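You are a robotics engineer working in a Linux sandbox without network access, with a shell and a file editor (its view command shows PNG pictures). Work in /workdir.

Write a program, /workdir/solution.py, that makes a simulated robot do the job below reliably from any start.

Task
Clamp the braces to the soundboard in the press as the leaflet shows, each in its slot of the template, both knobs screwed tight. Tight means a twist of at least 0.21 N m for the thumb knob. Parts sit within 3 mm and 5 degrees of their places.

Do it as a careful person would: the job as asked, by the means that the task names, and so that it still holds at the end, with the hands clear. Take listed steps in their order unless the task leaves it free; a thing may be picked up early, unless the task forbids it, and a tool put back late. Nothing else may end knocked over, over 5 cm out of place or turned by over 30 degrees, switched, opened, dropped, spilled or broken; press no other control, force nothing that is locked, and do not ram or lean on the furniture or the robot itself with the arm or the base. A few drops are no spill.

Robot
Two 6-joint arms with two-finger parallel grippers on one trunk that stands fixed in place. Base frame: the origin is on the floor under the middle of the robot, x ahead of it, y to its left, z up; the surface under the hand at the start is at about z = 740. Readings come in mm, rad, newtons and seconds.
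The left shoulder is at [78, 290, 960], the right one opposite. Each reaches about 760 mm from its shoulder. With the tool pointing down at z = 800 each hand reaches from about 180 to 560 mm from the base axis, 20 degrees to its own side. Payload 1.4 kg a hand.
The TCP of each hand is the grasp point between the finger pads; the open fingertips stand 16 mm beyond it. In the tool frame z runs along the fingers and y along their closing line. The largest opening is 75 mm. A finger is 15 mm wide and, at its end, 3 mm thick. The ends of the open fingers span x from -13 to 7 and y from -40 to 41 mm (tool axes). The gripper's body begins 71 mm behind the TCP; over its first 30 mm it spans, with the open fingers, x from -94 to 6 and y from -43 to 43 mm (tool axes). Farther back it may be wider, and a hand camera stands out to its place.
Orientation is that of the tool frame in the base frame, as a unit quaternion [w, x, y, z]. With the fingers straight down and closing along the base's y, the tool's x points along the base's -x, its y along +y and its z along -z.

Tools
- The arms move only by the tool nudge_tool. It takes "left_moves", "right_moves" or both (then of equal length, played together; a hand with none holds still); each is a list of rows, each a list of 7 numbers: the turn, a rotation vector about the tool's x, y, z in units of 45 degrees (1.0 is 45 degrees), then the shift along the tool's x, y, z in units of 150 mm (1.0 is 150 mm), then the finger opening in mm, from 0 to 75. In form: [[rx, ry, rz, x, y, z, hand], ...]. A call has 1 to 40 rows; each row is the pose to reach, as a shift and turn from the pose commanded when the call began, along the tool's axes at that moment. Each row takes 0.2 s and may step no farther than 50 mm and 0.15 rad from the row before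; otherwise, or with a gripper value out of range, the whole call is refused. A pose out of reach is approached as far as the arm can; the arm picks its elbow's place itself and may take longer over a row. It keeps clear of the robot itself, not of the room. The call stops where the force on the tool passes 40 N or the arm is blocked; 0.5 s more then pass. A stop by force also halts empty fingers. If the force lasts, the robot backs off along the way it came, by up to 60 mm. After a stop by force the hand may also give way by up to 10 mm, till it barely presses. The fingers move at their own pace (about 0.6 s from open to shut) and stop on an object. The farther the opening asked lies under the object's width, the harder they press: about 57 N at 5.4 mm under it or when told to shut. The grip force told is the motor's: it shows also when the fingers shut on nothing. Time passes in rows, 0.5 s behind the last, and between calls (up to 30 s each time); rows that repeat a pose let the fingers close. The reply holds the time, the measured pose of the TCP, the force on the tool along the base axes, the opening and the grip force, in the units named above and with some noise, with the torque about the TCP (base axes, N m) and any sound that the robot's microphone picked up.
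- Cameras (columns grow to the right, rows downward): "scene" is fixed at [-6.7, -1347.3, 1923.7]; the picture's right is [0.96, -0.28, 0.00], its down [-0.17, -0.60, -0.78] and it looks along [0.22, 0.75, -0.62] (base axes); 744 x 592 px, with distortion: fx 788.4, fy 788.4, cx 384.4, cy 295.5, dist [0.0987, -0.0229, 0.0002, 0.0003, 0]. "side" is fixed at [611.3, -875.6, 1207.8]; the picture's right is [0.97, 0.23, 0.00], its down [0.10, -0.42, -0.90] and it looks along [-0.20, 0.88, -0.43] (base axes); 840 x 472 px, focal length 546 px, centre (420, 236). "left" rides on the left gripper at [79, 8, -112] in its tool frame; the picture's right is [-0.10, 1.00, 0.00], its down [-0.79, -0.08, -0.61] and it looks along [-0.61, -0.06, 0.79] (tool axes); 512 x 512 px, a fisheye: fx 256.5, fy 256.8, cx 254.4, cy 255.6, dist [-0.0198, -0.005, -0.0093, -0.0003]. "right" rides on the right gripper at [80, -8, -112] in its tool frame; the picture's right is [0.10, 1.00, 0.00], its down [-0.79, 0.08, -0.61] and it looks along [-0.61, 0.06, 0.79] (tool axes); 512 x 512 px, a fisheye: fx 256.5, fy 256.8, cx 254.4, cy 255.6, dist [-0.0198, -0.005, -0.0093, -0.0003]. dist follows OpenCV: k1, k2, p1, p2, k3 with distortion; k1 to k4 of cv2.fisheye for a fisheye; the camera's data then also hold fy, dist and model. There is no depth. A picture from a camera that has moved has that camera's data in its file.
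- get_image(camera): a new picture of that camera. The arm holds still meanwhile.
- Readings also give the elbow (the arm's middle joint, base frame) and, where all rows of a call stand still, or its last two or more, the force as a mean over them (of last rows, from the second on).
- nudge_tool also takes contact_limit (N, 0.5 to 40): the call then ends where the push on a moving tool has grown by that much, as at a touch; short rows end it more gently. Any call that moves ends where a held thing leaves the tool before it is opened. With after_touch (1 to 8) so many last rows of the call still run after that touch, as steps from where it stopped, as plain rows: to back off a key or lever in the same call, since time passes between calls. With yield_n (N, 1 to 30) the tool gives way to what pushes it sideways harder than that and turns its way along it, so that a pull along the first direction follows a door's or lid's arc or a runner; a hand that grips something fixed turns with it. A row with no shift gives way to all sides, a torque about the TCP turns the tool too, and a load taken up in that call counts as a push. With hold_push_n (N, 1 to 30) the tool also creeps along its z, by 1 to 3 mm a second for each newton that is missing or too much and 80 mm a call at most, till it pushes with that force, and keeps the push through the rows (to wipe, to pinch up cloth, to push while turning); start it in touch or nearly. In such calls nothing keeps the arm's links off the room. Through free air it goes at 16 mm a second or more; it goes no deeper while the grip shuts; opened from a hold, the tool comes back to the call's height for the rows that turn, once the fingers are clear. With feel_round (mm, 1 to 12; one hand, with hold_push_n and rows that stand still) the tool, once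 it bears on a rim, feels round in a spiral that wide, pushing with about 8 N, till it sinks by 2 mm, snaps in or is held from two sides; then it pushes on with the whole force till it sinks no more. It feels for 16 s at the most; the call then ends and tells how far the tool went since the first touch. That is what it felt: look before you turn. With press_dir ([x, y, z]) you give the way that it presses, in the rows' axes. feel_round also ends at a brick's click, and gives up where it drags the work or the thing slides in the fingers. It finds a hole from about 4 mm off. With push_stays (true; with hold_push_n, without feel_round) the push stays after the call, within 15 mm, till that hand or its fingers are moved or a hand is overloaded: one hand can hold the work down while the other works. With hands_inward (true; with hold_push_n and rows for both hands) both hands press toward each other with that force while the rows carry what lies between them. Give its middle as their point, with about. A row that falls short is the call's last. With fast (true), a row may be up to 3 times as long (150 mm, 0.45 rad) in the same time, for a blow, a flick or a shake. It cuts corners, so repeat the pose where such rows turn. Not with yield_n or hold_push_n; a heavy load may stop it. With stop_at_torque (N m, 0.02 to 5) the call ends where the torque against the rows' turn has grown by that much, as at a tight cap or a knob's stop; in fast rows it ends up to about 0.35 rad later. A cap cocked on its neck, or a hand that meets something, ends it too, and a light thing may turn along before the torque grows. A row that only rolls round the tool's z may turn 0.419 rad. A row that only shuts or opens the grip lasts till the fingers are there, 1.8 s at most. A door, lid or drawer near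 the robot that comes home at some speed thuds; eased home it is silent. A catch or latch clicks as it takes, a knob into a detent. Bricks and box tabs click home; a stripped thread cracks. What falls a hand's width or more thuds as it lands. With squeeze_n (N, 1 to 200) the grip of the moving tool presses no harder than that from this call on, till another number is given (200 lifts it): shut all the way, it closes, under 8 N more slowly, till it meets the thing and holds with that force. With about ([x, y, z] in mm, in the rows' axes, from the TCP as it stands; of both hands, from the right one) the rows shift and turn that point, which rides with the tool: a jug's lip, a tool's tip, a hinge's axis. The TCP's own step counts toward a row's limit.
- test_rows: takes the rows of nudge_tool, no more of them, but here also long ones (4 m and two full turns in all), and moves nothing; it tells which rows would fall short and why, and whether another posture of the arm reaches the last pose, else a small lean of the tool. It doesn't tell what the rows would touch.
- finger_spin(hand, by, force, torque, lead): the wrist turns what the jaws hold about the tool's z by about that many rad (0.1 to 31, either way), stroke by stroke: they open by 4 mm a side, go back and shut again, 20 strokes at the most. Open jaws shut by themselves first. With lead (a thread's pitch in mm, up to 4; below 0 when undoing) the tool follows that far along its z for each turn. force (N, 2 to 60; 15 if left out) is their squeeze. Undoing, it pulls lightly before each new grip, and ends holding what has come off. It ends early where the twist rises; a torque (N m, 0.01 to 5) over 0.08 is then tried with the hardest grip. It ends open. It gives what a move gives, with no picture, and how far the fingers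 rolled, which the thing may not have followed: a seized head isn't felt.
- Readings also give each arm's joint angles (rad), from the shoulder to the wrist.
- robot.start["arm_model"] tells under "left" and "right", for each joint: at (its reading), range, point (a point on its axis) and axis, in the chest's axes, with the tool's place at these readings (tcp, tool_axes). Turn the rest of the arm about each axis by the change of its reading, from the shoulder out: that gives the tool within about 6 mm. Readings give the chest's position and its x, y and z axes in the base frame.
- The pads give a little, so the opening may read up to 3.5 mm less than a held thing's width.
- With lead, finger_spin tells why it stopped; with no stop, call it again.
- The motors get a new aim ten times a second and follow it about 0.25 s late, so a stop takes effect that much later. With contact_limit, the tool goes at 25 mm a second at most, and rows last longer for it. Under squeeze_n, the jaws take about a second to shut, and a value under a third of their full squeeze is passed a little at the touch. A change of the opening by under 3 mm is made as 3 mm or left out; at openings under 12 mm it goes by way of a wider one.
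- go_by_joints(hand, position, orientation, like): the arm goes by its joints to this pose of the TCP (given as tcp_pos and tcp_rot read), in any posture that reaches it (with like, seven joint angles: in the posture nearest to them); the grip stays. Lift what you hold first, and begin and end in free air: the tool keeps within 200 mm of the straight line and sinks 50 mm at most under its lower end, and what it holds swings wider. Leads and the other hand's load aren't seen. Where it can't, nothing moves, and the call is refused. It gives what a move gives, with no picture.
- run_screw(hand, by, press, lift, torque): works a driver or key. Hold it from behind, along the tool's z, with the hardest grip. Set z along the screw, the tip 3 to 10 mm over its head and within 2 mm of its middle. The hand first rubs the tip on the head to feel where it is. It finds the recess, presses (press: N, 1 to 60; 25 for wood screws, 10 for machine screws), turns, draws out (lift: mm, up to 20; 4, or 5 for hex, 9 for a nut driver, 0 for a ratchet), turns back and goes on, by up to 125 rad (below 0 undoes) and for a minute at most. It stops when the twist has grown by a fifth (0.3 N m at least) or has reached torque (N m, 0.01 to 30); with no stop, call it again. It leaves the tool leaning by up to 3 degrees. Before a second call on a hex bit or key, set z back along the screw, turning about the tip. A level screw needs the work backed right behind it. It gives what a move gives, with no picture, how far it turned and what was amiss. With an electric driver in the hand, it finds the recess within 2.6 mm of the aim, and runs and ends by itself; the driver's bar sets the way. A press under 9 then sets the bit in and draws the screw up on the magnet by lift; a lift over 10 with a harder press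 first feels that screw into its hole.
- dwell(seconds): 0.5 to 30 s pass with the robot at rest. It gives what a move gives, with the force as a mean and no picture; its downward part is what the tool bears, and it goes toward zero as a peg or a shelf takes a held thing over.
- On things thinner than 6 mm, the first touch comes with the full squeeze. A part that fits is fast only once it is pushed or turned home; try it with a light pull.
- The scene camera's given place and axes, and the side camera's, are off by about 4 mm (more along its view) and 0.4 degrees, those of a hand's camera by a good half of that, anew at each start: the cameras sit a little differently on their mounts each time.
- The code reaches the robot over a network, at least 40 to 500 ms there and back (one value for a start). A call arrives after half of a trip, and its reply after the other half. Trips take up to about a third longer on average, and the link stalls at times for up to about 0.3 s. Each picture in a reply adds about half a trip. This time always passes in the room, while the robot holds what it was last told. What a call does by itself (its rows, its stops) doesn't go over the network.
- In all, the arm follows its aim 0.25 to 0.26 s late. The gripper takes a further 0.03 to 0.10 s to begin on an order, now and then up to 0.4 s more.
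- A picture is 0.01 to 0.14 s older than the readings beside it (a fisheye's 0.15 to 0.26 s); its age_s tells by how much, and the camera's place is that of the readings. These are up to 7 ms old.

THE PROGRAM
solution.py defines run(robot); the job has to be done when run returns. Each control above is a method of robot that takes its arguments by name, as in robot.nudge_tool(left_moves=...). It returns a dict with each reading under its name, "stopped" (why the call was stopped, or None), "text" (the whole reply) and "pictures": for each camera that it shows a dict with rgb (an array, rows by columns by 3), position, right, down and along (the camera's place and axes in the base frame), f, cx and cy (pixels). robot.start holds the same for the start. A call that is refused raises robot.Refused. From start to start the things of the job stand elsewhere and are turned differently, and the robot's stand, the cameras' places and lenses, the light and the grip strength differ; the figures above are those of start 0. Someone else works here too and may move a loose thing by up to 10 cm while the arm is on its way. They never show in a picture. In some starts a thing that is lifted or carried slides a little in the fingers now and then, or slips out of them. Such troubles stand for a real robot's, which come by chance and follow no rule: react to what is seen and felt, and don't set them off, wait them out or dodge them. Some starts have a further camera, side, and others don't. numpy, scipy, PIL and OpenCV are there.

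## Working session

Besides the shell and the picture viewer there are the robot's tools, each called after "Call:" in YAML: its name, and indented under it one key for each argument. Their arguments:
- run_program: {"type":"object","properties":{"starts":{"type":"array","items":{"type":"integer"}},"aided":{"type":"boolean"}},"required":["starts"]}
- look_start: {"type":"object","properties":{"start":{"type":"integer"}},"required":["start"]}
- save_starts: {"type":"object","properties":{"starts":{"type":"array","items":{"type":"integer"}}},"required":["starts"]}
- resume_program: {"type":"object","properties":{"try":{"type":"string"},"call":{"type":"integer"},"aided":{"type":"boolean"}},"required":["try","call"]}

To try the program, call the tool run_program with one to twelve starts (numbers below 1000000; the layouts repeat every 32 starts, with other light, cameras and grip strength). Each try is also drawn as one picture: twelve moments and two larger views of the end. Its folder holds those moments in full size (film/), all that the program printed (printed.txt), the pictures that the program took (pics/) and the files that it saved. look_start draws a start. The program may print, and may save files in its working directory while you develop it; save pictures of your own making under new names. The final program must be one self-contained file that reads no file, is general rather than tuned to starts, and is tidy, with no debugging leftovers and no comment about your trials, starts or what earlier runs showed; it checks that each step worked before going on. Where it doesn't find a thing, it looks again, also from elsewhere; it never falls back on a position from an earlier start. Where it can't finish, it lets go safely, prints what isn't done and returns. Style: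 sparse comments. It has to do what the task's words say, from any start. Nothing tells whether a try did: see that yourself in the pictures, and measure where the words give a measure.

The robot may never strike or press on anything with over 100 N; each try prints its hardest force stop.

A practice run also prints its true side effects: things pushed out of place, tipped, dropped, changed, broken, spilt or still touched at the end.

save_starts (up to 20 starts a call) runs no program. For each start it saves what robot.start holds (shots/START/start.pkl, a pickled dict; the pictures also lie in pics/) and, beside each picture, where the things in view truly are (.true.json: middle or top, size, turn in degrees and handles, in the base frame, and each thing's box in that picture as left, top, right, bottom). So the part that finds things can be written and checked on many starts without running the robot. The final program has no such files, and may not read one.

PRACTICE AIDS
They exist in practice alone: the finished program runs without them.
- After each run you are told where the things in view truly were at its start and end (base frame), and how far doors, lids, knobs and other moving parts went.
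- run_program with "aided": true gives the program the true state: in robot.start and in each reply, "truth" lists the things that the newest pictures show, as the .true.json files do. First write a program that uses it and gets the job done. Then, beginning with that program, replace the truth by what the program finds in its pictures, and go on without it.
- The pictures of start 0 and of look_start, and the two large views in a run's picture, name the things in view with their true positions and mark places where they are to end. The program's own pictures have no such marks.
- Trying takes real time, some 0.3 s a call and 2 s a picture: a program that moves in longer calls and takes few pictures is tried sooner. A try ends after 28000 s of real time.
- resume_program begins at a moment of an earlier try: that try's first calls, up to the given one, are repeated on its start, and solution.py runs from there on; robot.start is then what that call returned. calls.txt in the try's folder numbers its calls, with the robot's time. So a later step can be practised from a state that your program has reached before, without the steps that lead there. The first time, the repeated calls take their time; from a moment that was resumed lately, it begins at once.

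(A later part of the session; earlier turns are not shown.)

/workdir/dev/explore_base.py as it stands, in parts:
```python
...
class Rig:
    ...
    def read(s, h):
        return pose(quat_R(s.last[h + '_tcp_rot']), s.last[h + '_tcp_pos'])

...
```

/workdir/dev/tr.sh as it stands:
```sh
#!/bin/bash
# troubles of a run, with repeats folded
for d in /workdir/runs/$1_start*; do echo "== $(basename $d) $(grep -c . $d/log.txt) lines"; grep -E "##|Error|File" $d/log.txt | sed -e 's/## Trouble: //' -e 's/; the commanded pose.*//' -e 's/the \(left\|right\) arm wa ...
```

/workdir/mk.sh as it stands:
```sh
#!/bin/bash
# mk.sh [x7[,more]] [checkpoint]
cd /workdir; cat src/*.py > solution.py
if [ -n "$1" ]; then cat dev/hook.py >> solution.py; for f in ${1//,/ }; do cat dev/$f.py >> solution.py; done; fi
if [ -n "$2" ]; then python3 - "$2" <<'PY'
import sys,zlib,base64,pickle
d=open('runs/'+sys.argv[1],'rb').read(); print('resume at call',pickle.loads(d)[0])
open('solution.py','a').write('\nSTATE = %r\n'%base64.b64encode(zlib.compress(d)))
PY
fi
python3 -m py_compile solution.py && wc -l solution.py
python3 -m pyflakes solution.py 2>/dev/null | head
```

```bash
cd /workdir; ./mk.sh; cat src/a_geom.py src/b_vision.py; python3 dev/unused.py
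```

```text
2213 solution.py
"""Clamps the braces to the soundboard in the press, guided by the two hand cameras."""
import contextlib
import itertools

import cv2
import numpy as np
from scipy.interpolate import CubicSpline
from scipy.spatial.transform import Rotation

DEG = np.pi / 180
TABLE = 740.0
UP = np.array([0.0, 0.0, 1.0])


class Trouble(Exception):
    """A step that did not work out."""


# Geometry

def unit(v):
    v = np.asarray(v, float)
    return v / np.linalg.norm(v, axis=-1, keepdims=True)


def rot(v):
    return cv2.Rodrigues(np.array(v, float))[0]


def rvec(R):
    return Rotation.from_matrix(R).as_rotvec()


def rx(a):
    c, s = np.cos(a), np.sin(a)
    return np.array([[1, 0, 0], [0, c, -s], [0, s, c]])


def ry(a):
    c, s = np.cos(a), np.sin(a)
    return np.array([[c, 0, s], [0, 1, 0], [-s, 0, c]])


def rz(a):
    c, s = np.cos(a), np.sin(a)
    return np.array([[c, -s, 0], [s, c, 0], [0, 0, 1]])


def pose(R, p=(0, 0, 0)):
    T = np.eye(4)
    T[:3, :3], T[:3, 3] = R, p
    return T


def shift(x=0.0, y=0.0, z=0.0):
    return pose(np.eye(3), (x, y, z))


def flat(x=0.0, y=0.0, z=0.0, yaw=0.0):
    return pose(rz(yaw), (x, y, z))


def yaw_of(T):
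    return np.arctan2(T[1, 0], T[0, 0])


def inv(T):
    return pose(T[:3, :3].T, -T[:3, :3].T @ T[:3, 3])


def apply(T, P):
    return np.asarray(P, float) @ T[:3, :3].T + T[:3, 3]


def twist(x):
    return pose(rot(x[:3]), x[3:6])


def untwist(T):
    return np.r_[rvec(T[:3, :3]), T[:3, 3]]


def adjoint(T):
    """Carries a twist from the frame T to the frame that T is given in."""
    R, p = T[:3, :3], T[:3, 3]
    A = np.zeros((6, 6))
    A[:3, :3] = A[3:, 3:] = R
    A[3:, :3] = np.array([[0, -p[2], p[1]], [p[2], 0, -p[0]], [-p[1], p[0], 0]]) @ R
    return A


def spread(turn, move):
    """Covariance of a twist from deviations in degrees and mm."""
    return np.diag(np.r_[np.ones(3) * turn * DEG, np.ones(3) * move] ** 2)


def carried(cov, T):
    A = adjoint(T)
    return A @ cov @ A.T


def apart(A, B):
    return float(np.linalg.norm(A[:2, 3] - B[:2, 3]))


def rect(a, b, x=0.0, y=0.0, turn=0.0):
    return np.array([[-a, -b], [a, -b], [a, b], [-a, b]]) / 2 @ rz(turn)[:2, :2].T + [x, y]


def circle(r, x=0.0, n=48):
    a = np.arange(n) * 2 * np.pi / n
    return np.c_[x + r * np.cos(a), r * np.sin(a)]


def lifted(poly, z):
    return np.c_[poly, np.full(len(poly), z)]


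def resample(poly, step, gap=0.0):
    """Points along a closed polygon with their tangents, kept a gap away from its corners."""
    d = np.roll(poly, -1, 0) - poly
    seg = np.linalg.norm(d, axis=1)
    a, tan, seg = poly[seg > 1e-6], unit(d[seg > 1e-6]), seg[seg > 1e-6]
    ends = np.r_[0, np.cumsum(seg)]
    n = max(1, round(ends[-1] / step))
    s = (np.arange(n) + .5) * ends[-1] / n
    sharp = ends[:-1][(tan * np.roll(tan, 1, 0)).sum(1) < .8]
    if gap and len(sharp):
        s = s[np.abs(s[:, None] - np.r_[sharp, sharp + ends[-1]]).min(1) > gap]
    i = np.searchsorted(ends, s) - 1
    return a[i] + tan[i] * (s - ends[i])[:, None], tan[i]


# Arm kinematics

SIDE = {'left': 1, 'right': -1}
SHOULDER = {hand: np.array([60.0, 300.0 * side, 960.0]) for hand, side in SIDE.items()}
UPPER, FORE, WRIST = 264.0, float(np.hypot(245, 60)), 74.0
CRANK = float(np.arctan2(60, 245))
TOOL = np.array([44.0, 0.0, 166.3])
Q_MIN = np.array([-2.583, -1.536, 0.035, -1.536, 0.035, -2.059]) + .02
Q_MAX = np.array([3.019, 2.059, 3.054, 1.536, 3.107, 2.059]) - .02
Q_MIN[2] = CRANK + .2
DOWN = np.diag([-1.0, 1.0, -1.0])


def chain(hand, q):
    """Tool pose, joint points and joint axes for six joint angles."""
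    s = SIDE[hand]
    R = rz(-s * q[0])
    p0 = SHOULDER[hand]
    p1 = p0 + R[:, 0] * 20
    y = R[:, 1]
    R = R @ ry(q[1])
    p2 = p1 + R[:, 2] * UPPER
    R = R @ ry(q[2] - np.pi / 2)
    p3 = p2 + R @ [245, 0, 60]
    R = R @ ry(q[3] - np.pi / 2)
    p4 = p3 - R[:, 2] * WRIST
    roll = s * R[:, 0]
    R = R @ rx(s * (q[4] - np.pi / 2))
    spin = s * R[:, 2]
    R = R @ rz(s * q[5]) @ DOWN
    return pose(R, p4 + R @ TOOL), np.array([p0, p1, p2, p3, p4, p4]), np.array([-s * UP, y, y, y, roll, spin])


def joints(hand, T):
    """Joint angles for tool poses (any leading axes), and the mm of stretch that the arm has left."""
    s = SIDE[hand]
    R = T[..., :3, :3]
    w = T[..., :3, 3] - R @ TOOL - SHOULDER[hand]
    a = np.arctan2(w[..., 1], w[..., 0])
    c, n = np.cos(a)[..., None], np.sin(a)[..., None]
    out, across = c * R[..., 0, :] + n * R[..., 1, :], c * R[..., 1, :] - n * R[..., 0, :]
    pitch = np.arctan2(-out[..., 2], -R[..., 2, 2])
    roll = np.arcsin(np.clip(across[..., 2], -1, 1))
    spin = np.arctan2(-across[..., 0], across[..., 1])
    u = np.hypot(w[..., 0], w[..., 1]) - 20 + WRIST * np.sin(pitch)
    v = w[..., 2] + WRIST * np.cos(pitch)
    d = np.hypot(u, v)
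    bend = np.arccos(np.clip((d * d - UPPER ** 2 - FORE ** 2) / (2 * UPPER * FORE), -1, np.cos(.2)))
    lift = np.arctan2(u, v) - np.arctan2(FORE * np.sin(bend), UPPER + FORE * np.cos(bend))
    q = [-s * a, lift, bend + CRANK, pitch + np.pi - lift - bend - CRANK, np.pi / 2 + s * roll, s * spin]
    return np.stack(q, -1), UPPER + FORE - d


def screws(points, axes):
    return np.vstack([axes.T, np.cross(points, axes).T])


# Pictures and edges

GAMMA = 1.75
ANY = (0, 0, 0)  # a colour step of any kind


class Picture:
    """A fisheye picture. T is the camera's pose, cov its uncertainty, free the pixels that are not covered."""

    def __init__(self, data, gains=1.0):
        self.img = np.ascontiguousarray(data['rgb'] * gains, np.float32)
        self.f = np.array([data['f'], data['fy']], float)
        self.c = np.array([data['cx'], data['cy']], float)
        self.k = np.array(data['dist'], float)
        h, w = self.img.shape[:2]
        self.free = (np.hypot(*np.meshgrid(np.arange(w) - self.c[0], np.arange(h) - self.c[1])) < 1.02 * self.f[0]).astype(np.uint8)
        self.T, self.cov = np.eye(4), np.zeros((6, 6))

    def stretch(self, angle):
        u, k = np.minimum(angle, 1.3) ** 2, self.k
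        return 1 + u * (k[0] + u * (k[1] + u * (k[2] + u * k[3])))

    def lens(self, P):
        r = np.hypot(P[:, 0], P[:, 1]) + 1e-9
        angle = np.arctan2(r, P[:, 2])
        return P[:, :2] * (angle * self.stretch(angle) / r)[:, None] * self.f + self.c

    def project(self, P):
        return self.lens(apply(inv(self.T), np.reshape(P, (-1, 3))))

    def on_plane(self, uv, z):
        d = (np.reshape(uv, (-1, 2)) - self.c) / self.f
        angle = r = np.hypot(d[:, 0], d[:, 1]) + 1e-9
        for _ in range(5):
            angle = r / self.stretch(angle)
        ray = np.c_[d * (np.sin(angle) / r)[:, None], np.cos(angle)] @ self.T[:3, :3].T
        return self.T[:3, 3] + ray * ((z - self.T[2, 3]) / np.minimum(ray[:, 2], -1e-3))[:, None]

    def sample(self, uv, img=None, mode=cv2.INTER_LINEAR):
        uv = np.asarray(uv, np.float32)
        return cv2.remap(self.img if img is None else img, uv[..., 0], uv[..., 1], mode)

    def ortho(self, T, xs, ys):
        """Colours on a grid in the plane of T, and where they are seen."""
        X, Y = np.meshgrid(xs, ys)
        uv = self.project(apply(T, np.c_[X.ravel(), Y.ravel(), np.zeros(X.size)])).reshape(*X.shape, 2)
        return self.sample(uv), self.sample(uv, self.free, cv2.INTER_NEAREST) > 0

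    def shadow(self, lumps, C, grow=0):
        """The pixels covered by convex lumps of points that lie at C in the camera's frame."""
        mask = np.zeros_like(self.free)
        for points in lumps:
            uv = np.clip(self.lens(apply(C, points)), -900, 1400)
            cv2.fillConvexPoly(mask, cv2.convexHull(np.round(uv * 8).astype(np.int32)), 1, shift=3)
        return cv2.dilate(mask, cv2.getStructuringElement(cv2.MORPH_ELLIPSE, (2 * grow + 1,) * 2))

    def without(self, mask):
        pic = object.__new__(Picture)
        pic.__dict__.update(self.__dict__, free=self.free & (mask == 0))
        return pic


class Edges:
    """Points on a body's edges: place, tangent, the normals of both faces, colour step and kind."""
    OUTLINE, MARK, LINE = range(3)

    def __init__(self, P, T, N1, N2, w, kind):
        self.P, self.T, self.N1, self.N2, self.w = (np.broadcast_to(np.asarray(a, float), (len(P), 3)) for a in (P, T, N1, N2, w))
        self.kind = np.broadcast_to(kind, len(P))

    def fields(self):
        return self.P, self.T, self.N1, self.N2, self.w, self.kind

    def __add__(self, other):
        return Edges(*map(np.concatenate, zip(self.fields(), other.fields())))

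    def __getitem__(self, keep):
        return Edges(*(a[keep] for a in self.fields()))

    def moved(self, T):
        return Edges(apply(T, self.P), *(v @ T[:3, :3].T for v in (self.T, self.N1, self.N2)), self.w, self.kind)

    def coloured(self, w):
        return Edges(*self.fields()[:4], w, self.kind)


def ring(poly, z, w, kind=Edges.MARK, step=3.0, up=1.0):
    """Edges along a level polygon that has its matter on the left."""
    p, t = resample(poly, step, 1.0)
    return Edges(lifted(p, z), lifted(t, 0), UP * up, lifted(t[:, ::-1] * [1, -1], 0), w, kind)


def prism(poly, z0, z1, w):
    return ring(poly, z1, w, Edges.OUTLINE) + ring(poly, z0, w, Edges.OUTLINE, up=-1.0)


def moulded(poly, profile, w, step):
    """Silhouette edges of a body whose outline is inset by so much at each height."""
    p, t = resample(poly, step, 1.0 + profile[-1][0])
    out = lifted(t[:, ::-1] * [1, -1], 0)
    normals = [-UP] + [out * rise + UP * inward for inward, rise in unit(np.diff(profile, axis=0))] + [UP]
    rings = [Edges(lifted(p, z) - out * inset, lifted(t, 0), a, b, w, Edges.OUTLINE) for (inset, z), a, b in zip(profile, normals, normals[1:])]
    return sum(rings[1:], rings[0])


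def stroke(a, b, n, facing, out, w, kind=Edges.MARK):
    return Edges(np.linspace(a, b, n), unit(np.subtract(b, a)), facing, out, w, kind)


def flanks(r, z0, z1):
    """Silhouette edges along the side of an upright cylinder."""
    edges = [stroke(rz(a) @ (r, 0, z0), rz(a) @ (r, 0, z1), int(z1 - z0), rz(a - 10 * DEG)[:, 0], rz(a + 10 * DEG)[:, 0], ANY, Edges.OUTLINE)
             for a in np.arange(0, 360, 20) * DEG]
    return sum(edges[1:], edges[0])


def block(a, b, h, foot, w):
    """Edges of an upright block with a chamfer (inset, height) round its foot; its ends get as many points as its sides."""
    edges = [stroke((x, y, foot[1] + 1.2), (x, y, h - 1.5), max(2, int(h / 1.5) - 2), (np.sign(x), 0, 0), (0, np.sign(y), 0), w, Edges.OUTLINE)
             for x, y in rect(a, b)]
    for k, (length, across, step) in enumerate([(b, a, .7), (a, b, 5)] * 2):
        out, along = rz(k * np.pi / 2).T[:2]
        slope = unit(out * foot[1] - UP * foot[0])
        for inset, z, *faces, kind in ((foot[0], 0, -UP, slope, Edges.OUTLINE), (0, foot[1], slope, out, Edges.OUTLINE), (0, h, UP, out, Edges.MARK)):
            middle, half = out * (across / 2 - inset) + UP * z, along * (length / 2 - 1.2 - inset)
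            edges.append(stroke(middle - half, middle + half, int(length / step), *faces, w, kind))
    return sum(edges[1:], edges[0])


def rounded(size, middle, r, w):
    """Silhouette edges of a box with rounded edges."""
    half, edges = np.array(size) / 2 - r, []
    for k, step in enumerate((3, 1.2, 1.2)):
        along, u, v = np.roll(np.eye(3), -k, 0)
        for angle in np.arange(15, 360, 30) * DEG:
            one, out, two = (u * np.cos(angle + d) + v * np.sin(angle + d) for d in (-15 * DEG, 0, 15 * DEG))
            centre = middle + half * np.sign(out) + r * out
            edges.append(stroke(centre - half * along, centre + half * along, int(2 * half[k] / step), one, two, w, Edges.OUTLINE))
    return sum(edges[1:], edges[0])


def locate(pic, E, C):
    """Indices, pixels, outward normals and pose derivatives of the edges that face the camera."""
    eye = inv(C)[:3, 3] - E.P
    one, two = (eye * E.N1).sum(1) > 0, (eye * E.N2).sum(1) > 0
    X = apply(C, E.P)
    uv = pic.lens(X)
    free = pic.sample(uv[None], pic.free, cv2.INTER_NEAREST)[0] > 0
    idx = np.flatnonzero(np.where(E.kind == Edges.OUTLINE, one != two, one) & free)
    X, uv = X[idx], uv[idx]
    D = np.stack([(pic.lens(X + e) - uv) / .01 for e in np.eye(3) * .01], 2) @ C[:3, :3]
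    n = unit(np.einsum('nij,nj->ni', D, E.T[idx])[:, ::-1] * [1, -1] + 1e-12)
    g = np.einsum('ni,nij->nj', n, D)
    out = E.N2[idx] + E.N1[idx] * (E.kind[idx] == Edges.OUTLINE)[:, None]
    sign = np.where((g * out).sum(1) < 0, -1.0, 1.0)[:, None]
    return idx, uv, n * sign, np.c_[np.cross(E.P[idx], g), g] * sign


def find_edges(pic, uv, n, w, line, reach):
    """Offset along n and strength of the best colour step, or dark line, near each pixel."""
    s = np.arange(-reach - 1.5, reach + 1.6, .5)
    grid = uv[:, None] + s[None, :, None] * n[:, None]
    along = n[:, None, ::-1] * [1, -1]
    v = sum(pic.sample(grid + k * along) for k in (-1.2, 0, 1.2)) / 3
    if reach < 4:
        level = v.mean(1, keepdims=True) + 5
        v = level * (v / level) ** GAMMA / GAMMA
    v = v[:, :-2] * .25 + v[:, 1:-1] * .5 + v[:, 2:] * .25
    step = np.where(line[:, None, None], v[:, :-4] + v[:, 4:] - 2 * v[:, 2:-2], (v[:, :-4] + v[:, 1:-3] - v[:, 3:-1] - v[:, 4:]) / 2)
    score = np.where(w.any(1)[:, None], np.einsum('nsc,nc->ns', step, w), .6 * np.linalg.norm(step, axis=2))
    s = s[3:-3]
    free = pic.sample(grid[:, 3:-3], pic.free, cv2.INTER_NEAREST) > 0
    peak = np.zeros_like(free)
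    peak[:, 1:-1] = (score[:, 1:-1] >= score[:, :-2]) & (score[:, 1:-1] > score[:, 2:]) & free[:, :-2] & free[:, 2:]
    i = np.arange(len(uv))
    j = np.clip((np.where(peak, score, 0) * np.exp(-(s / reach) ** 2)).argmax(1), 1, len(s) - 2)
    a, b, c = score[i, j - 1], score[i, j], score[i, j + 1]
    return s[j] + .25 * np.clip((a - c) / np.minimum(a - 2 * b + c, -1e-6), -1, 1), np.where(peak[i, j], b, 0)


class Fit:
    """A body's pose C in the camera's frame, found from its edges; cov is the doubt about the guess, in the body's frame."""

    def __init__(self, pic, E, guess, cov):
        self.C, self.info, self.cov, self.good, self.share = guess, np.zeros((6, 6)), cov, 0, 0.0
        prior = np.linalg.inv(cov)
        idx, uv, n, J = locate(pic, E, guess)
        if len(idx) < 8:
            return
        widest = 1.3 * min(36, 2.5 * np.sqrt(np.einsum('ni,ij,nj->n', J, cov, J).mean()))
        for reach in [r for r in (36, 25, 16, 10, 6, 4) if r < widest] + [3, 2]:
            idx, uv, n, J = locate(pic, E, self.C)
            if len(idx) < 8:
                return
            off, strength = find_edges(pic, uv, n, E.w[idx], E.kind[idx] == Edges.LINE, reach)
            so_far, x = untwist(inv(guess) @ self.C), np.zeros(6)
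            for soft in (reach * .6, reach * .3, reach * .2, max(reach * .12, .4)):
                weight = (strength > 3) / (1 + ((off - J @ x) / soft) ** 2) ** 2 / max(soft, .7) ** 2
                info = (J.T * weight) @ J
                x = np.linalg.solve(info + prior, (J.T * weight) @ off - prior @ so_far)
            self.C = self.C @ twist(x)
        good = (strength > 3) & (np.abs(off - J @ x) < .8)
        self.info, self.cov = info, np.linalg.inv(info + prior)
        self.good, self.share = int(good.sum()), float(good.mean())
        self.seen, self.hits = idx, good
arg orange green
longest 170 over 140: 27 over 120: 108
```

```bash
cd /workdir; cp -r src old/src_ctx19b; ./mk.sh x7
```

```text
2460 solution.py
```

Call:
run_program:
  starts: [416,418,419,422,423,424,426,427,432,433,434,456]

```text
start 416: the program ran to its end; ended at 1427 s after 791 calls; force stops 0; side effects: none; picture: runs/064_start416/film.png
truly, at the start (base frame, mm): spruce soundboard middle [378.0, 399.0, 765.0], turned 180.0 degrees; orange template middle [404.0, -168.0, 767.0], turned 180.0 degrees; cross brace middle [244.0, -252.0, 748.0], turned 46.0 degrees; cross brace middle [316.0, -332.0, 752.0], turned 1.0 degrees; tail block middle [695.0, -230.0, 748.0], turned -65.0 degrees; fan brace middle [593.0, -402.0, 748.0], turned -176.0 degrees; fan brace middle [487.0, -389.0, 748.0], turned -176.0 degrees; fan brace middle [611.0, -182.0, 748.0], turned 98.0 degrees; clear caul middle [306.0, 104.0, 757.0], turned -91.0 degrees; thumb knob middle [599.0, 425.0, 748.0], turned -78.0 degrees; thumb knob middle [520.0, 572.0, 748.0], turned 87.0 degrees; press base middle [485.0, 90.0, 774.0], turned -90.0 degrees; brace holder middle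 [409.0, -309.0, 743.0], turned -89.0 degrees; soundboard rest middle [363.0, 399.0, 752.0], turned -90.0 degrees; template rest middle [389.0, -168.0, 752.0], turned -90.0 degrees
truly, at the end (base frame, mm): spruce soundboard middle [485.0, 90.0, 765.0], turned -90.0 degrees; orange template middle [484.0, 90.0, 770.0], turned -90.0 degrees; cross brace middle [484.0, 178.0, 774.0], turned -180.0 degrees; cross brace middle [484.0, 100.0, 774.0], turned -180.0 degrees; tail block middle [484.0, -10.0, 774.0], turned 0.0 degrees; fan brace middle [450.0, 45.0, 774.0], turned -97.0 degrees; fan brace middle [518.0, 46.0, 774.0], turned -83.0 degrees; fan brace middle [484.0, 45.0, 774.0], turned 90.0 degrees; clear caul middle [484.0, 90.0, 799.0], turned -90.0 degrees; thumb knob middle [485.0, -41.0, 801.0], turned -161.0 degrees; thumb knob middle [484.0, 221.0, 801.0], turned 24.0 degrees; soundboard rest middle [363.0, 399.0, 752.0], turned -90.0 degrees; brace holder middle [409.0, -309.0, 743.0], turned -89.0 degrees; template rest middle [389.0, -168.0, 752.0], turned -90.0 degrees
left: [] real 1353

start 418: the program ran to its end; ended at 1319 s after 732 calls; force stops 0; side effects: none; picture: runs/064_start418/film.png
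truly, at the start (base frame, mm): spruce soundboard middle [343.0, 318.0, 765.0], turned 178.0 degrees; orange template middle [410.0, -219.0, 767.0], turned 180.0 degrees; cross brace middle [622.0, -290.0, 748.0], turned 20.0 degrees; cross brace middle [237.0, -64.0, 748.0], turned 93.0 degrees; tail block middle [284.0, -465.0, 748.0], turned 162.0 degrees; fan brace middle [498.0, -524.0, 748.0], turned -139.0 degrees; fan brace middle [422.0, -455.0, 748.0], turned -165.0 degrees; fan brace middle [483.0, -299.0, 748.0], turned -177.0 degrees; clear caul middle [319.0, 37.0, 757.0], turned -87.0 degrees; thumb knob middle [578.0, 394.0, 748.0], turned -170.0 degrees; thumb knob middle [471.0, 542.0, 748.0], turned 97.0 degrees; soundboard rest middle [328.0, 319.0, 752.0], turned -92.0 degrees; press base middle [485.0, 40.0, 774.0], turned -90.0 degrees; brace holder middle [404.0, -352.0, 743.0], turned -90.0 degrees; template rest middle [395.0, -218.0, 752.0], turned -90.0 degrees
truly, at the end (base frame, mm): spruce soundboard middle [485.0, 40.0, 765.0], turned -90.0 degrees; orange template middle [485.0, 39.0, 770.0], turned -90.0 degrees; cross brace middle [485.0, 50.0, 774.0], turned 0.0 degrees; cross brace middle [484.0, 128.0, 774.0], turned -180.0 degrees; tail block middle [485.0, -60.0, 774.0], turned 0.0 degrees; fan brace middle [450.0, -5.0, 774.0], turned -97.0 degrees; fan brace middle [519.0, -5.0, 774.0], turned -83.0 degrees; fan brace middle [484.0, -5.0, 774.0], turned -90.0 degrees; clear caul middle [486.0, 39.0, 799.0], turned -90.0 degrees; thumb knob middle [485.0, -91.0, 801.0], turned 109.0 degrees; thumb knob middle [485.0, 171.0, 801.0], turned 18.0 degrees; soundboard rest middle [329.0, 319.0, 752.0], turned -92.0 degrees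; brace holder middle [404.0, -352.0, 743.0], turned -90.0 degrees; template rest middle [395.0, -218.0, 752.0], turned -90.0 degrees
left: [] real 1277

start 419: the program ran to its end; ended at 1743 s after 885 calls; force stops 0; side effects: none; picture: runs/064_start419/film.png
truly, at the start (base frame, mm): spruce soundboard middle [548.0, 189.0, 765.0], turned -176.0 degrees; orange template middle [460.0, -369.0, 767.0], turned 180.0 degrees; cross brace middle [393.0, -644.0, 748.0], turned -123.0 degrees; cross brace middle [307.0, -350.0, 748.0], turned 102.0 degrees; tail block middle [275.0, -480.0, 748.0], turned -100.0 degrees; fan brace middle [679.0, -385.0, 748.0], turned 24.0 degrees; fan brace middle [520.0, -441.0, 748.0], turned -7.0 degrees; fan brace middle [605.0, -583.0, 748.0], turned -141.0 degrees; clear caul middle [352.0, -107.0, 757.0], turned -89.0 degrees; thumb knob middle [315.0, 230.0, 748.0], turned 57.0 degrees; thumb knob middle [352.0, 366.0, 748.0], turned 32.0 degrees; brace holder middle [454.0, -502.0, 743.0], turned -90.0 degrees; press base middle [535.0, -110.0, 774.0], turned -90.0 degrees; soundboard rest middle [533.0, 188.0, 752.0], turned -86.0 degrees; template rest middle [445.0, -368.0, 752.0], turned -90.0 degrees
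truly, at the end (base frame, mm): spruce soundboard middle [534.0, -109.0, 765.0], turned -90.0 degrees; orange template middle [534.0, -109.0, 770.0], turned -90.0 degrees; cross brace middle [534.0, -99.0, 774.0], turned 0.0 degrees; cross brace middle [534.0, -22.0, 774.0], turned -179.0 degrees; tail block middle [533.0, -209.0, 774.0], turned 0.0 degrees; fan brace middle [499.0, -154.0, 774.0], turned 84.0 degrees; fan brace middle [568.0, -154.0, 774.0], turned 97.0 degrees; fan brace middle [534.0, -154.0, 774.0], turned -90.0 degrees; clear caul middle [533.0, -109.0, 799.0], turned 90.0 degrees; thumb knob middle [533.0, 21.0, 801.0], turned 52.0 degrees; thumb knob middle [534.0, -241.0, 801.0], turned -77.0 degrees; brace holder middle [454.0, -502.0, 743.0], turned -90.0 degrees; template rest middle [445.0, -368.0, 752.0], turned -90.0 degrees
left: [] real 1636

start 422: the program ran to its end; ended at 1910 s after 816 calls; force stops 0; side effects: none; picture: runs/064_start422/film.png
truly, at the start (base frame, mm): spruce soundboard middle [438.0, 359.0, 765.0], turned -176.0 degrees; orange template middle [458.0, -205.0, 767.0], turned -180.0 degrees; cross brace middle [273.0, -393.0, 748.0], turned -93.0 degrees; cross brace middle [493.0, -447.0, 748.0], turned -123.0 degrees; tail block middle [659.0, -368.0, 748.0], turned -90.0 degrees; fan brace middle [321.0, -272.0, 748.0], turned 43.0 degrees; fan brace middle [410.0, -444.0, 748.0], turned 131.0 degrees; fan brace middle [654.0, -187.0, 748.0], turned 86.0 degrees; clear caul middle [364.0, 50.0, 757.0], turned -89.0 degrees; thumb knob middle [380.0, 250.0, 748.0], turned 3.0 degrees; thumb knob middle [578.0, 403.0, 748.0], turned 66.0 degrees; template rest middle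 [443.0, -205.0, 752.0], turned -90.0 degrees; brace holder middle [454.0, -352.0, 743.0], turned -90.0 degrees; press base middle [535.0, 40.0, 774.0], turned -90.0 degrees; soundboard rest middle [423.0, 358.0, 752.0], turned -86.0 degrees
truly, at the end (base frame, mm): spruce soundboard middle [535.0, 40.0, 765.0], turned -90.0 degrees; orange template middle [535.0, 40.0, 770.0], turned -90.0 degrees; cross brace middle [535.0, 51.0, 774.0], turned 0.0 degrees; cross brace middle [534.0, 128.0, 774.0], turned 0.0 degrees; tail block middle [534.0, -60.0, 774.0], turned 0.0 degrees; fan brace middle [569.0, -4.0, 774.0], turned 97.0 degrees; fan brace middle [535.0, -4.0, 774.0], turned 90.0 degrees; fan brace middle [500.0, -4.0, 774.0], turned 83.0 degrees; clear caul middle [534.0, 39.0, 799.0], turned -90.0 degrees; thumb knob middle [535.0, 171.0, 801.0], turned -19.0 degrees; thumb knob middle [535.0, -91.0, 801.0], turned -18.0 degrees; soundboard rest middle [424.0, 358.0, 752.0], turned -86.0 degrees; brace holder middle [454.0, -352.0, 743.0], turned -90.0 degrees; template rest middle [443.0, -205.0, 752.0], turned -90.0 degrees
left: [] real 1728

start 423: the program ran to its end; ended at 1768 s after 857 calls; force stops 0; side effects: none; picture: runs/064_start423/film.png
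truly, at the start (base frame, mm): spruce soundboard middle [410.0, 215.0, 765.0], turned 180.0 degrees; orange template middle [401.0, -320.0, 767.0], turned 180.0 degrees; cross brace middle [422.0, -544.0, 748.0], turned 22.0 degrees; cross brace middle [286.0, -556.0, 748.0], turned 74.0 degrees; tail block middle [611.0, -569.0, 748.0], turned 1.0 degrees; fan brace middle [361.0, -399.0, 748.0], turned 1.0 degrees; fan brace middle [221.0, -357.0, 748.0], turned -80.0 degrees; fan brace middle [661.0, -408.0, 748.0], turned 12.0 degrees; clear caul middle [311.0, -80.0, 757.0], turned -93.0 degrees; thumb knob middle [427.0, 336.0, 748.0], turned 78.0 degrees; thumb knob middle [436.0, 466.0, 748.0], turned -67.0 degrees; soundboard rest middle [395.0, 215.0, 752.0], turned -90.0 degrees; brace holder middle [404.0, -452.0, 743.0], turned -90.0 degrees; press base middle [485.0, -60.0, 774.0], turned -90.0 degrees; template rest middle [386.0, -319.0, 752.0], turned -90.0 degrees
truly, at the end (base frame, mm): spruce soundboard middle [484.0, -60.0, 765.0], turned -90.0 degrees; orange template middle [485.0, -60.0, 770.0], turned -90.0 degrees; cross brace middle [484.0, -50.0, 774.0], turned 0.0 degrees; cross brace middle [485.0, 28.0, 774.0], turned -180.0 degrees; tail block middle [485.0, -159.0, 774.0], turned 0.0 degrees; fan brace middle [519.0, -104.0, 774.0], turned -83.0 degrees; fan brace middle [451.0, -106.0, 774.0], turned 83.0 degrees; fan brace middle [484.0, -105.0, 774.0], turned 90.0 degrees; clear caul middle [484.0, -61.0, 799.0], turned -90.0 degrees; thumb knob middle [485.0, 71.0, 801.0], turned 27.0 degrees; thumb knob middle [485.0, -191.0, 801.0], turned 46.0 degrees; brace holder middle [404.0, -452.0, 743.0], turned -90.0 degrees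; template rest middle [386.0, -319.0, 752.0], turned -90.0 degrees; soundboard rest middle [395.0, 215.0, 752.0], turned -90.0 degrees
left: [] real 1675

start 424: the program ran to its end; ended at 1991 s after 891 calls; force stops 0; side effects: none; picture: runs/064_start424/film.png
truly, at the start (base frame, mm): spruce soundboard middle [503.0, 285.0, 765.0], turned -179.0 degrees; orange template middle [503.0, -283.0, 767.0], turned 179.0 degrees; cross brace middle [335.0, -238.0, 748.0], turned 92.0 degrees; cross brace middle [438.0, -491.0, 748.0], turned -173.0 degrees; tail block middle [654.0, -333.0, 748.0], turned 14.0 degrees; fan brace middle [719.0, -224.0, 748.0], turned -127.0 degrees; fan brace middle [387.0, -458.0, 748.0], turned -177.0 degrees; fan brace middle [738.0, -417.0, 748.0], turned -175.0 degrees; clear caul middle [387.0, -3.0, 757.0], turned -91.0 degrees; thumb knob middle [725.0, 181.0, 748.0], turned -42.0 degrees; thumb knob middle [420.0, 440.0, 748.0], turned 54.0 degrees; soundboard rest middle [488.0, 285.0, 752.0], turned -89.0 degrees; template rest middle [488.0, -282.0, 752.0], turned -91.0 degrees; brace holder middle [504.0, -402.0, 743.0], turned -90.0 degrees; press base middle [585.0, -10.0, 774.0], turned -90.0 degrees
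truly, at the end (base frame, mm): spruce soundboard middle [585.0, -10.0, 765.0], turned -89.0 degrees; orange template middle [585.0, -9.0, 770.0], turned -90.0 degrees; cross brace middle [583.0, 78.0, 774.0], turned -180.0 degrees; cross brace middle [584.0, 1.0, 774.0], turned -180.0 degrees; tail block middle [586.0, -109.0, 774.0], turned 0.0 degrees; fan brace middle [550.0, -54.0, 774.0], turned -97.0 degrees; fan brace middle [618.0, -54.0, 774.0], turned -83.0 degrees; fan brace middle [585.0, -54.0, 774.0], turned -90.0 degrees; clear caul middle [584.0, -9.0, 799.0], turned -89.0 degrees; thumb knob middle [585.0, -141.0, 801.0], turned -112.0 degrees; thumb knob middle [584.0, 121.0, 801.0], turned -14.0 degrees; brace holder middle [504.0, -402.0, 743.0], turned -90.0 degrees; soundboard rest middle [488.0, 285.0, 752.0], turned -88.0 degrees; template rest middle [488.0, -282.0, 752.0], turned -91.0 degrees
left: [] real 1779

start 426: the program ran to its end; ended at 1617 s after 778 calls; force stops 0; side effects: none; picture: runs/064_start426/film.png
truly, at the start (base frame, mm): spruce soundboard middle [362.0, 376.0, 765.0], turned -179.0 degrees; orange template middle [444.0, -159.0, 767.0], turned -179.0 degrees; cross brace middle [309.0, -428.0, 748.0], turned -77.0 degrees; cross brace middle [272.0, -201.0, 748.0], turned -97.0 degrees; tail block middle [632.0, -276.0, 748.0], turned 113.0 degrees; fan brace middle [398.0, -399.0, 748.0], turned -17.0 degrees; fan brace middle [534.0, -443.0, 748.0], turned -98.0 degrees; fan brace middle [591.0, -395.0, 748.0], turned 113.0 degrees; clear caul middle [311.0, 97.0, 757.0], turned -89.0 degrees; thumb knob middle [540.0, 569.0, 748.0], turned -124.0 degrees; thumb knob middle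 [442.0, 620.0, 748.0], turned -137.0 degrees; press base middle [485.0, 90.0, 774.0], turned -90.0 degrees; soundboard rest middle [347.0, 375.0, 752.0], turned -89.0 degrees; brace holder middle [404.0, -302.0, 743.0], turned -90.0 degrees; template rest middle [429.0, -159.0, 752.0], turned -89.0 degrees
truly, at the end (base frame, mm): spruce soundboard middle [484.0, 90.0, 765.0], turned -90.0 degrees; orange template middle [485.0, 90.0, 770.0], turned -90.0 degrees; cross brace middle [485.0, 100.0, 774.0], turned 0.0 degrees; cross brace middle [485.0, 178.0, 774.0], turned 0.0 degrees; tail block middle [485.0, -10.0, 774.0], turned -180.0 degrees; fan brace middle [484.0, 44.0, 774.0], turned 90.0 degrees; fan brace middle [518.0, 45.0, 774.0], turned -84.0 degrees; fan brace middle [450.0, 45.0, 774.0], turned -98.0 degrees; clear caul middle [485.0, 89.0, 799.0], turned -90.0 degrees; thumb knob middle [484.0, -41.0, 801.0], turned 140.0 degrees; thumb knob middle [485.0, 221.0, 801.0], turned 143.0 degrees; soundboard rest middle [347.0, 375.0, 752.0], turned -89.0 degrees; brace holder middle [404.0, -302.0, 743.0], turned -90.0 degrees; template rest middle [429.0, -159.0, 752.0], turned -89.0 degrees
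left: [] real 1494

start 427: the program ran to its end; ended at 2342 s after 1243 calls; force stops 0; side effects: none; picture: runs/064_start427/film.png
truly, at the start (base frame, mm): spruce soundboard middle [581.0, 317.0, 765.0], turned 179.0 degrees; orange template middle [558.0, -205.0, 767.0], turned 178.0 degrees; cross brace middle [402.0, -205.0, 748.0], turned -82.0 degrees; cross brace middle [574.0, -437.0, 748.0], turned 99.0 degrees; tail block middle [533.0, -274.0, 748.0], turned -18.0 degrees; fan brace middle [758.0, -458.0, 748.0], turned 149.0 degrees; fan brace middle [438.0, -439.0, 748.0], turned 13.0 degrees; fan brace middle [753.0, -274.0, 748.0], turned -50.0 degrees; clear caul middle [443.0, 46.0, 757.0], turned -92.0 degrees; thumb knob middle [389.0, 315.0, 748.0], turned -47.0 degrees; thumb knob middle [416.0, 467.0, 748.0], turned -170.0 degrees; brace holder middle [563.0, -350.0, 743.0], turned -89.0 degrees; soundboard rest middle [566.0, 318.0, 752.0], turned -91.0 degrees; press base middle [635.0, 40.0, 774.0], turned -90.0 degrees; template rest middle [543.0, -204.0, 752.0], turned -92.0 degrees
truly, at the end (base frame, mm): spruce soundboard middle [599.0, 44.0, 765.0], turned -82.0 degrees; orange template middle [599.0, 44.0, 770.0], turned -82.0 degrees; cross brace middle [586.0, 131.0, 774.0], turned 8.0 degrees; cross brace middle [597.0, 54.0, 774.0], turned -171.0 degrees; tail block middle [614.0, -54.0, 774.0], turned 8.0 degrees; fan brace middle [572.0, -5.0, 774.0], turned -88.0 degrees; fan brace middle [639.0, 4.0, 774.0], turned 105.0 degrees; fan brace middle [606.0, 0.0, 774.0], turned 98.0 degrees; clear caul middle [599.0, 44.0, 799.0], turned -81.0 degrees; thumb knob middle [580.0, 173.0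, 801.0], turned -94.0 degrees; thumb knob middle [618.0, -86.0, 801.0], turned 83.0 degrees; brace holder middle [563.0, -350.0, 743.0], turned -89.0 degrees; soundboard rest middle [566.0, 318.0, 752.0], turned -91.0 degrees; template rest middle [543.0, -204.0, 752.0], turned -92.0 degrees
left: [] real 2132

start 432: the program ran to its end; ended at 1690 s after 901 calls; force stops 0; side effects: none; picture: runs/064_start432/film.png
truly, at the start (base frame, mm): spruce soundboard middle [522.0, 282.0, 765.0], turned 174.0 degrees; orange template middle [440.0, -278.0, 767.0], turned 177.0 degrees; cross brace middle [459.0, -562.0, 748.0], turned 20.0 degrees; cross brace middle [515.0, -216.0, 748.0], turned 179.0 degrees; tail block middle [646.0, -497.0, 748.0], turned 115.0 degrees; fan brace middle [456.0, -495.0, 748.0], turned -173.0 degrees; fan brace middle [749.0, -224.0, 748.0], turned 61.0 degrees; fan brace middle [368.0, -482.0, 748.0], turned 51.0 degrees; clear caul middle [337.0, -6.0, 757.0], turned -91.0 degrees; thumb knob middle [542.0, 431.0, 748.0], turned 0.0 degrees; thumb knob middle [384.0, 475.0, 748.0], turned 61.0 degrees; template rest middle [425.0, -277.0, 752.0], turned -93.0 degrees; press base middle [535.0, -10.0, 774.0], turned -90.0 degrees; soundboard rest middle [507.0, 283.0, 752.0], turned -96.0 degrees; brace holder middle [454.0, -402.0, 743.0], turned -90.0 degrees
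truly, at the end (base frame, mm): spruce soundboard middle [534.0, -10.0, 765.0], turned -90.0 degrees; orange template middle [534.0, -10.0, 770.0], turned -90.0 degrees; cross brace middle [534.0, 0.0, 774.0], turned 0.0 degrees; cross brace middle [534.0, 79.0, 774.0], turned 0.0 degrees; tail block middle [533.0, -110.0, 774.0], turned 180.0 degrees; fan brace middle [534.0, -54.0, 774.0], turned -90.0 degrees; fan brace middle [499.0, -54.0, 774.0], turned 83.0 degrees; fan brace middle [568.0, -54.0, 774.0], turned 97.0 degrees; clear caul middle [534.0, -9.0, 799.0], turned -90.0 degrees; thumb knob middle [534.0, -141.0, 801.0], turned -114.0 degrees; thumb knob middle [534.0, 121.0, 801.0], turned -8.0 degrees; brace holder middle [454.0, -402.0, 743.0], turned -90.0 degrees; template rest middle [425.0, -277.0, 752.0], turned -93.0 degrees; soundboard rest middle [507.0, 283.0, 752.0], turned -96.0 degrees
left: [] real 1667

start 433: the program ran to its end; ended at 1827 s after 924 calls; force stops 0; side effects: none; picture: runs/064_start433/film.png
truly, at the start (base frame, mm): spruce soundboard middle [485.0, 300.0, 765.0], turned 173.0 degrees; orange template middle [517.0, -271.0, 767.0], turned 176.0 degrees; cross brace middle [410.0, -379.0, 752.0], turned -3.0 degrees; cross brace middle [533.0, -202.0, 748.0], turned -10.0 degrees; tail block middle [342.0, -301.0, 748.0], turned -84.0 degrees; fan brace middle [734.0, -400.0, 748.0], turned 70.0 degrees; fan brace middle [653.0, -524.0, 748.0], turned 11.0 degrees; fan brace middle [426.0, -538.0, 748.0], turned -53.0 degrees; clear caul middle [401.0, -16.0, 757.0], turned -93.0 degrees; thumb knob middle [676.0, 473.0, 748.0], turned -9.0 degrees; thumb knob middle [513.0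, 489.0, 748.0], turned 3.0 degrees; template rest middle [502.0, -270.0, 752.0], turned -94.0 degrees; soundboard rest middle [470.0, 302.0, 752.0], turned -97.0 degrees; brace holder middle [502.0, -405.0, 743.0], turned -93.0 degrees; press base middle [585.0, -10.0, 774.0], turned -90.0 degrees
truly, at the end (base frame, mm): spruce soundboard middle [576.0, -13.0, 765.0], turned -93.0 degrees; orange template middle [576.0, -12.0, 770.0], turned -93.0 degrees; cross brace middle [581.0, 75.0, 774.0], turned -3.0 degrees; cross brace middle [576.0, -2.0, 774.0], turned -3.0 degrees; tail block middle [570.0, -111.0, 774.0], turned -4.0 degrees; fan brace middle [573.0, -56.0, 774.0], turned 86.0 degrees; fan brace middle [539.0, -54.0, 774.0], turned -101.0 degrees; fan brace middle [607.0, -59.0, 774.0], turned -86.0 degrees; clear caul middle [575.0, -12.0, 799.0], turned -93.0 degrees; thumb knob middle [568.0, -143.0, 801.0], turned -113.0 degrees; thumb knob middle [583.0, 118.0, 801.0], turned -61.0 degrees; brace holder middle [502.0, -405.0, 743.0], turned -93.0 degrees; soundboard rest middle [471.0, 302.0, 752.0], turned -97.0 degrees; template rest middle [502.0, -270.0, 752.0], turned -94.0 degrees
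left: [] real 1687

start 434: the program ran to its end; ended at 1774 s after 956 calls; force stops 0; side effects: none; picture: runs/064_start434/film.png
truly, at the start (base frame, mm): spruce soundboard middle [611.0, 343.0, 765.0], turned 177.0 degrees; orange template middle [542.0, -211.0, 767.0], turned 178.0 degrees; cross brace middle [557.0, -440.0, 748.0], turned 28.0 degrees; cross brace middle [401.0, -431.0, 748.0], turned 0.0 degrees; tail block middle [614.0, -293.0, 748.0], turned -8.0 degrees; fan brace middle [498.0, -279.0, 748.0], turned -13.0 degrees; fan brace middle [517.0, -373.0, 752.0], turned 0.0 degrees; fan brace middle [361.0, -234.0, 748.0], turned 97.0 degrees; clear caul middle [402.0, 48.0, 757.0], turned -82.0 degrees; thumb knob middle [503.0, 510.0, 748.0], turned -157.0 degrees; thumb knob middle [379.0, 432.0, 748.0], turned -65.0 degrees; brace holder middle [504.0, -352.0, 743.0], turned -90.0 degrees; soundboard rest middle [596.0, 343.0, 752.0], turned -93.0 degrees
truly, at the end (base frame, mm): spruce soundboard middle [570.0, 45.0, 765.0], turned -84.0 degrees; orange template middle [570.0, 45.0, 770.0], turned -84.0 degrees; cross brace middle [569.0, 54.0, 774.0], turned -174.0 degrees; cross brace middle [560.0, 132.0, 774.0], turned -174.0 degrees; tail block middle [581.0, -54.0, 774.0], turned 6.0 degrees; fan brace middle [609.0, 4.0, 774.0], turned -77.0 degrees; fan brace middle [541.0, -3.0, 774.0], turned 90.0 degrees; fan brace middle [575.0, 1.0, 774.0], turned 96.0 degrees; clear caul middle [570.0, 45.0, 799.0], turned -84.0 degrees; thumb knob middle [584.0, -86.0, 801.0], turned 99.0 degrees; thumb knob middle [556.0, 174.0, 801.0], turned -109.0 degrees; brace holder middle [504.0, -352.0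, 743.0], turned -90.0 degrees; soundboard rest middle [597.0, 344.0, 752.0], turned -94.0 degrees; template rest middle [527.0, -210.0, 752.0], turned -92.0 degrees
left: [] real 1769

start 456: the program ran to its end; ended at 2253 s after 1050 calls; force stops 0; side effects: none; picture: runs/064_start456/film.png
truly, at the start (base frame, mm): spruce soundboard middle [503.0, 285.0, 765.0], turned -179.0 degrees; orange template middle [503.0, -283.0, 767.0], turned 179.0 degrees; cross brace middle [335.0, -238.0, 748.0], turned 92.0 degrees; cross brace middle [438.0, -491.0, 748.0], turned -173.0 degrees; tail block middle [654.0, -333.0, 748.0], turned 14.0 degrees; fan brace middle [719.0, -224.0, 748.0], turned -127.0 degrees; fan brace middle [387.0, -458.0, 748.0], turned -177.0 degrees; fan brace middle [738.0, -417.0, 748.0], turned -175.0 degrees; clear caul middle [387.0, -3.0, 757.0], turned -91.0 degrees; thumb knob middle [725.0, 181.0, 748.0], turned -42.0 degrees; thumb knob middle [420.0, 440.0, 748.0], turned 54.0 degrees; soundboard rest middle [488.0, 285.0, 752.0], turned -89.0 degrees; brace holder middle [504.0, -402.0, 743.0], turned -90.0 degrees; press base middle [585.0, -10.0, 774.0], turned -90.0 degrees; template rest middle [488.0, -282.0, 752.0], turned -91.0 degrees
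truly, at the end (base frame, mm): spruce soundboard middle [585.0, -10.0, 765.0], turned -90.0 degrees; orange template middle [585.0, -10.0, 770.0], turned -90.0 degrees; cross brace middle [585.0, 78.0, 774.0], turned 180.0 degrees; cross brace middle [585.0, 1.0, 774.0], turned -180.0 degrees; tail block middle [586.0, -109.0, 774.0], turned 1.0 degrees; fan brace middle [551.0, -54.0, 774.0], turned -97.0 degrees; fan brace middle [618.0, -54.0, 774.0], turned -83.0 degrees; fan brace middle [584.0, -54.0, 774.0], turned -90.0 degrees; clear caul middle [585.0, -11.0, 799.0], turned -90.0 degrees; thumb knob middle [585.0, -141.0, 801.0], turned -168.0 degrees; thumb knob middle [585.0, 121.0, 801.0], turned -11.0 degrees; brace holder middle [504.0, -402.0, 743.0], turned -90.0 degrees; soundboard rest middle [488.0, 285.0, 752.0], turned -89.0 degrees; template rest middle [488.0, -282.0, 752.0], turned -91.0 degrees
left: [] real 2154
```

```bash
cd /workdir && dev/tr.sh 064 | head -80
```

```text
== 064_start416 215 lines
  [642s c393 p113] the caul is not where it was
  [1427s c791 p151] ## left: [] real 1353
== 064_start418 190 lines
  [1319s c732 p133] ## left: [] real 1277
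== 064_start419 211 lines
  [166s c93 p23] stopped in row 16 (left hand): the held thing left the tool
  [914s c504 p126] stopped in row 10 (left hand): the held thing left the tool
  [1743s c885 p146] ## left: [] real 1636
== 064_start422 214 lines
  [1910s c816 p151] ## left: [] real 1728
== 064_start423 222 lines
  [946s c500 p140] stopped in row 4 (left hand): the held thing left the tool
  [1767s c857 p159] ## left: [] real 1675
== 064_start424 216 lines
  [866s c426 p111] stopped in row 11 (right hand): the held thing left the tool
  [1991s c891 p147] ## left: [] real 1779
== 064_start426 209 lines
  [297s c150 p49] the cross brace is not where it was
  [1616s c778 p146] ## left: [] real 1494
== 064_start427 304 lines
  [835s c451 p102] the fan brace does not go in
  [2126s c1124 p190] the fingers missed the knob
  [2342s c1243 p195] ## left: [] real 2132
== 064_start432 206 lines
  [1690s c901 p147] ## left: [] real 1667
== 064_start433 229 lines
  [1526s c790 p150] stopped in row 5 (right hand): the held thing left the tool
  [1826s c924 p155] ## left: [] real 1687
== 064_start434 250 lines
  [1774s c956 p165] ## left: [] real 1769
== 064_start456 289 lines
  [864s c426 p108] the fan brace does not go in
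  [2253s c1050 p184] ## left: [] real 2154
```

```bash
cd /workdir && ./mk.sh && wc -l solution.py && python3 -c "import ast;ast.parse(open('solution.py').read())" && grep -n "open(\|hook\|pickle\|np.save\|imwrite" solution.py | head; cp solution.py old/solution_final_candidate1.py
```

```text
2213 solution.py
2213 solution.py
```

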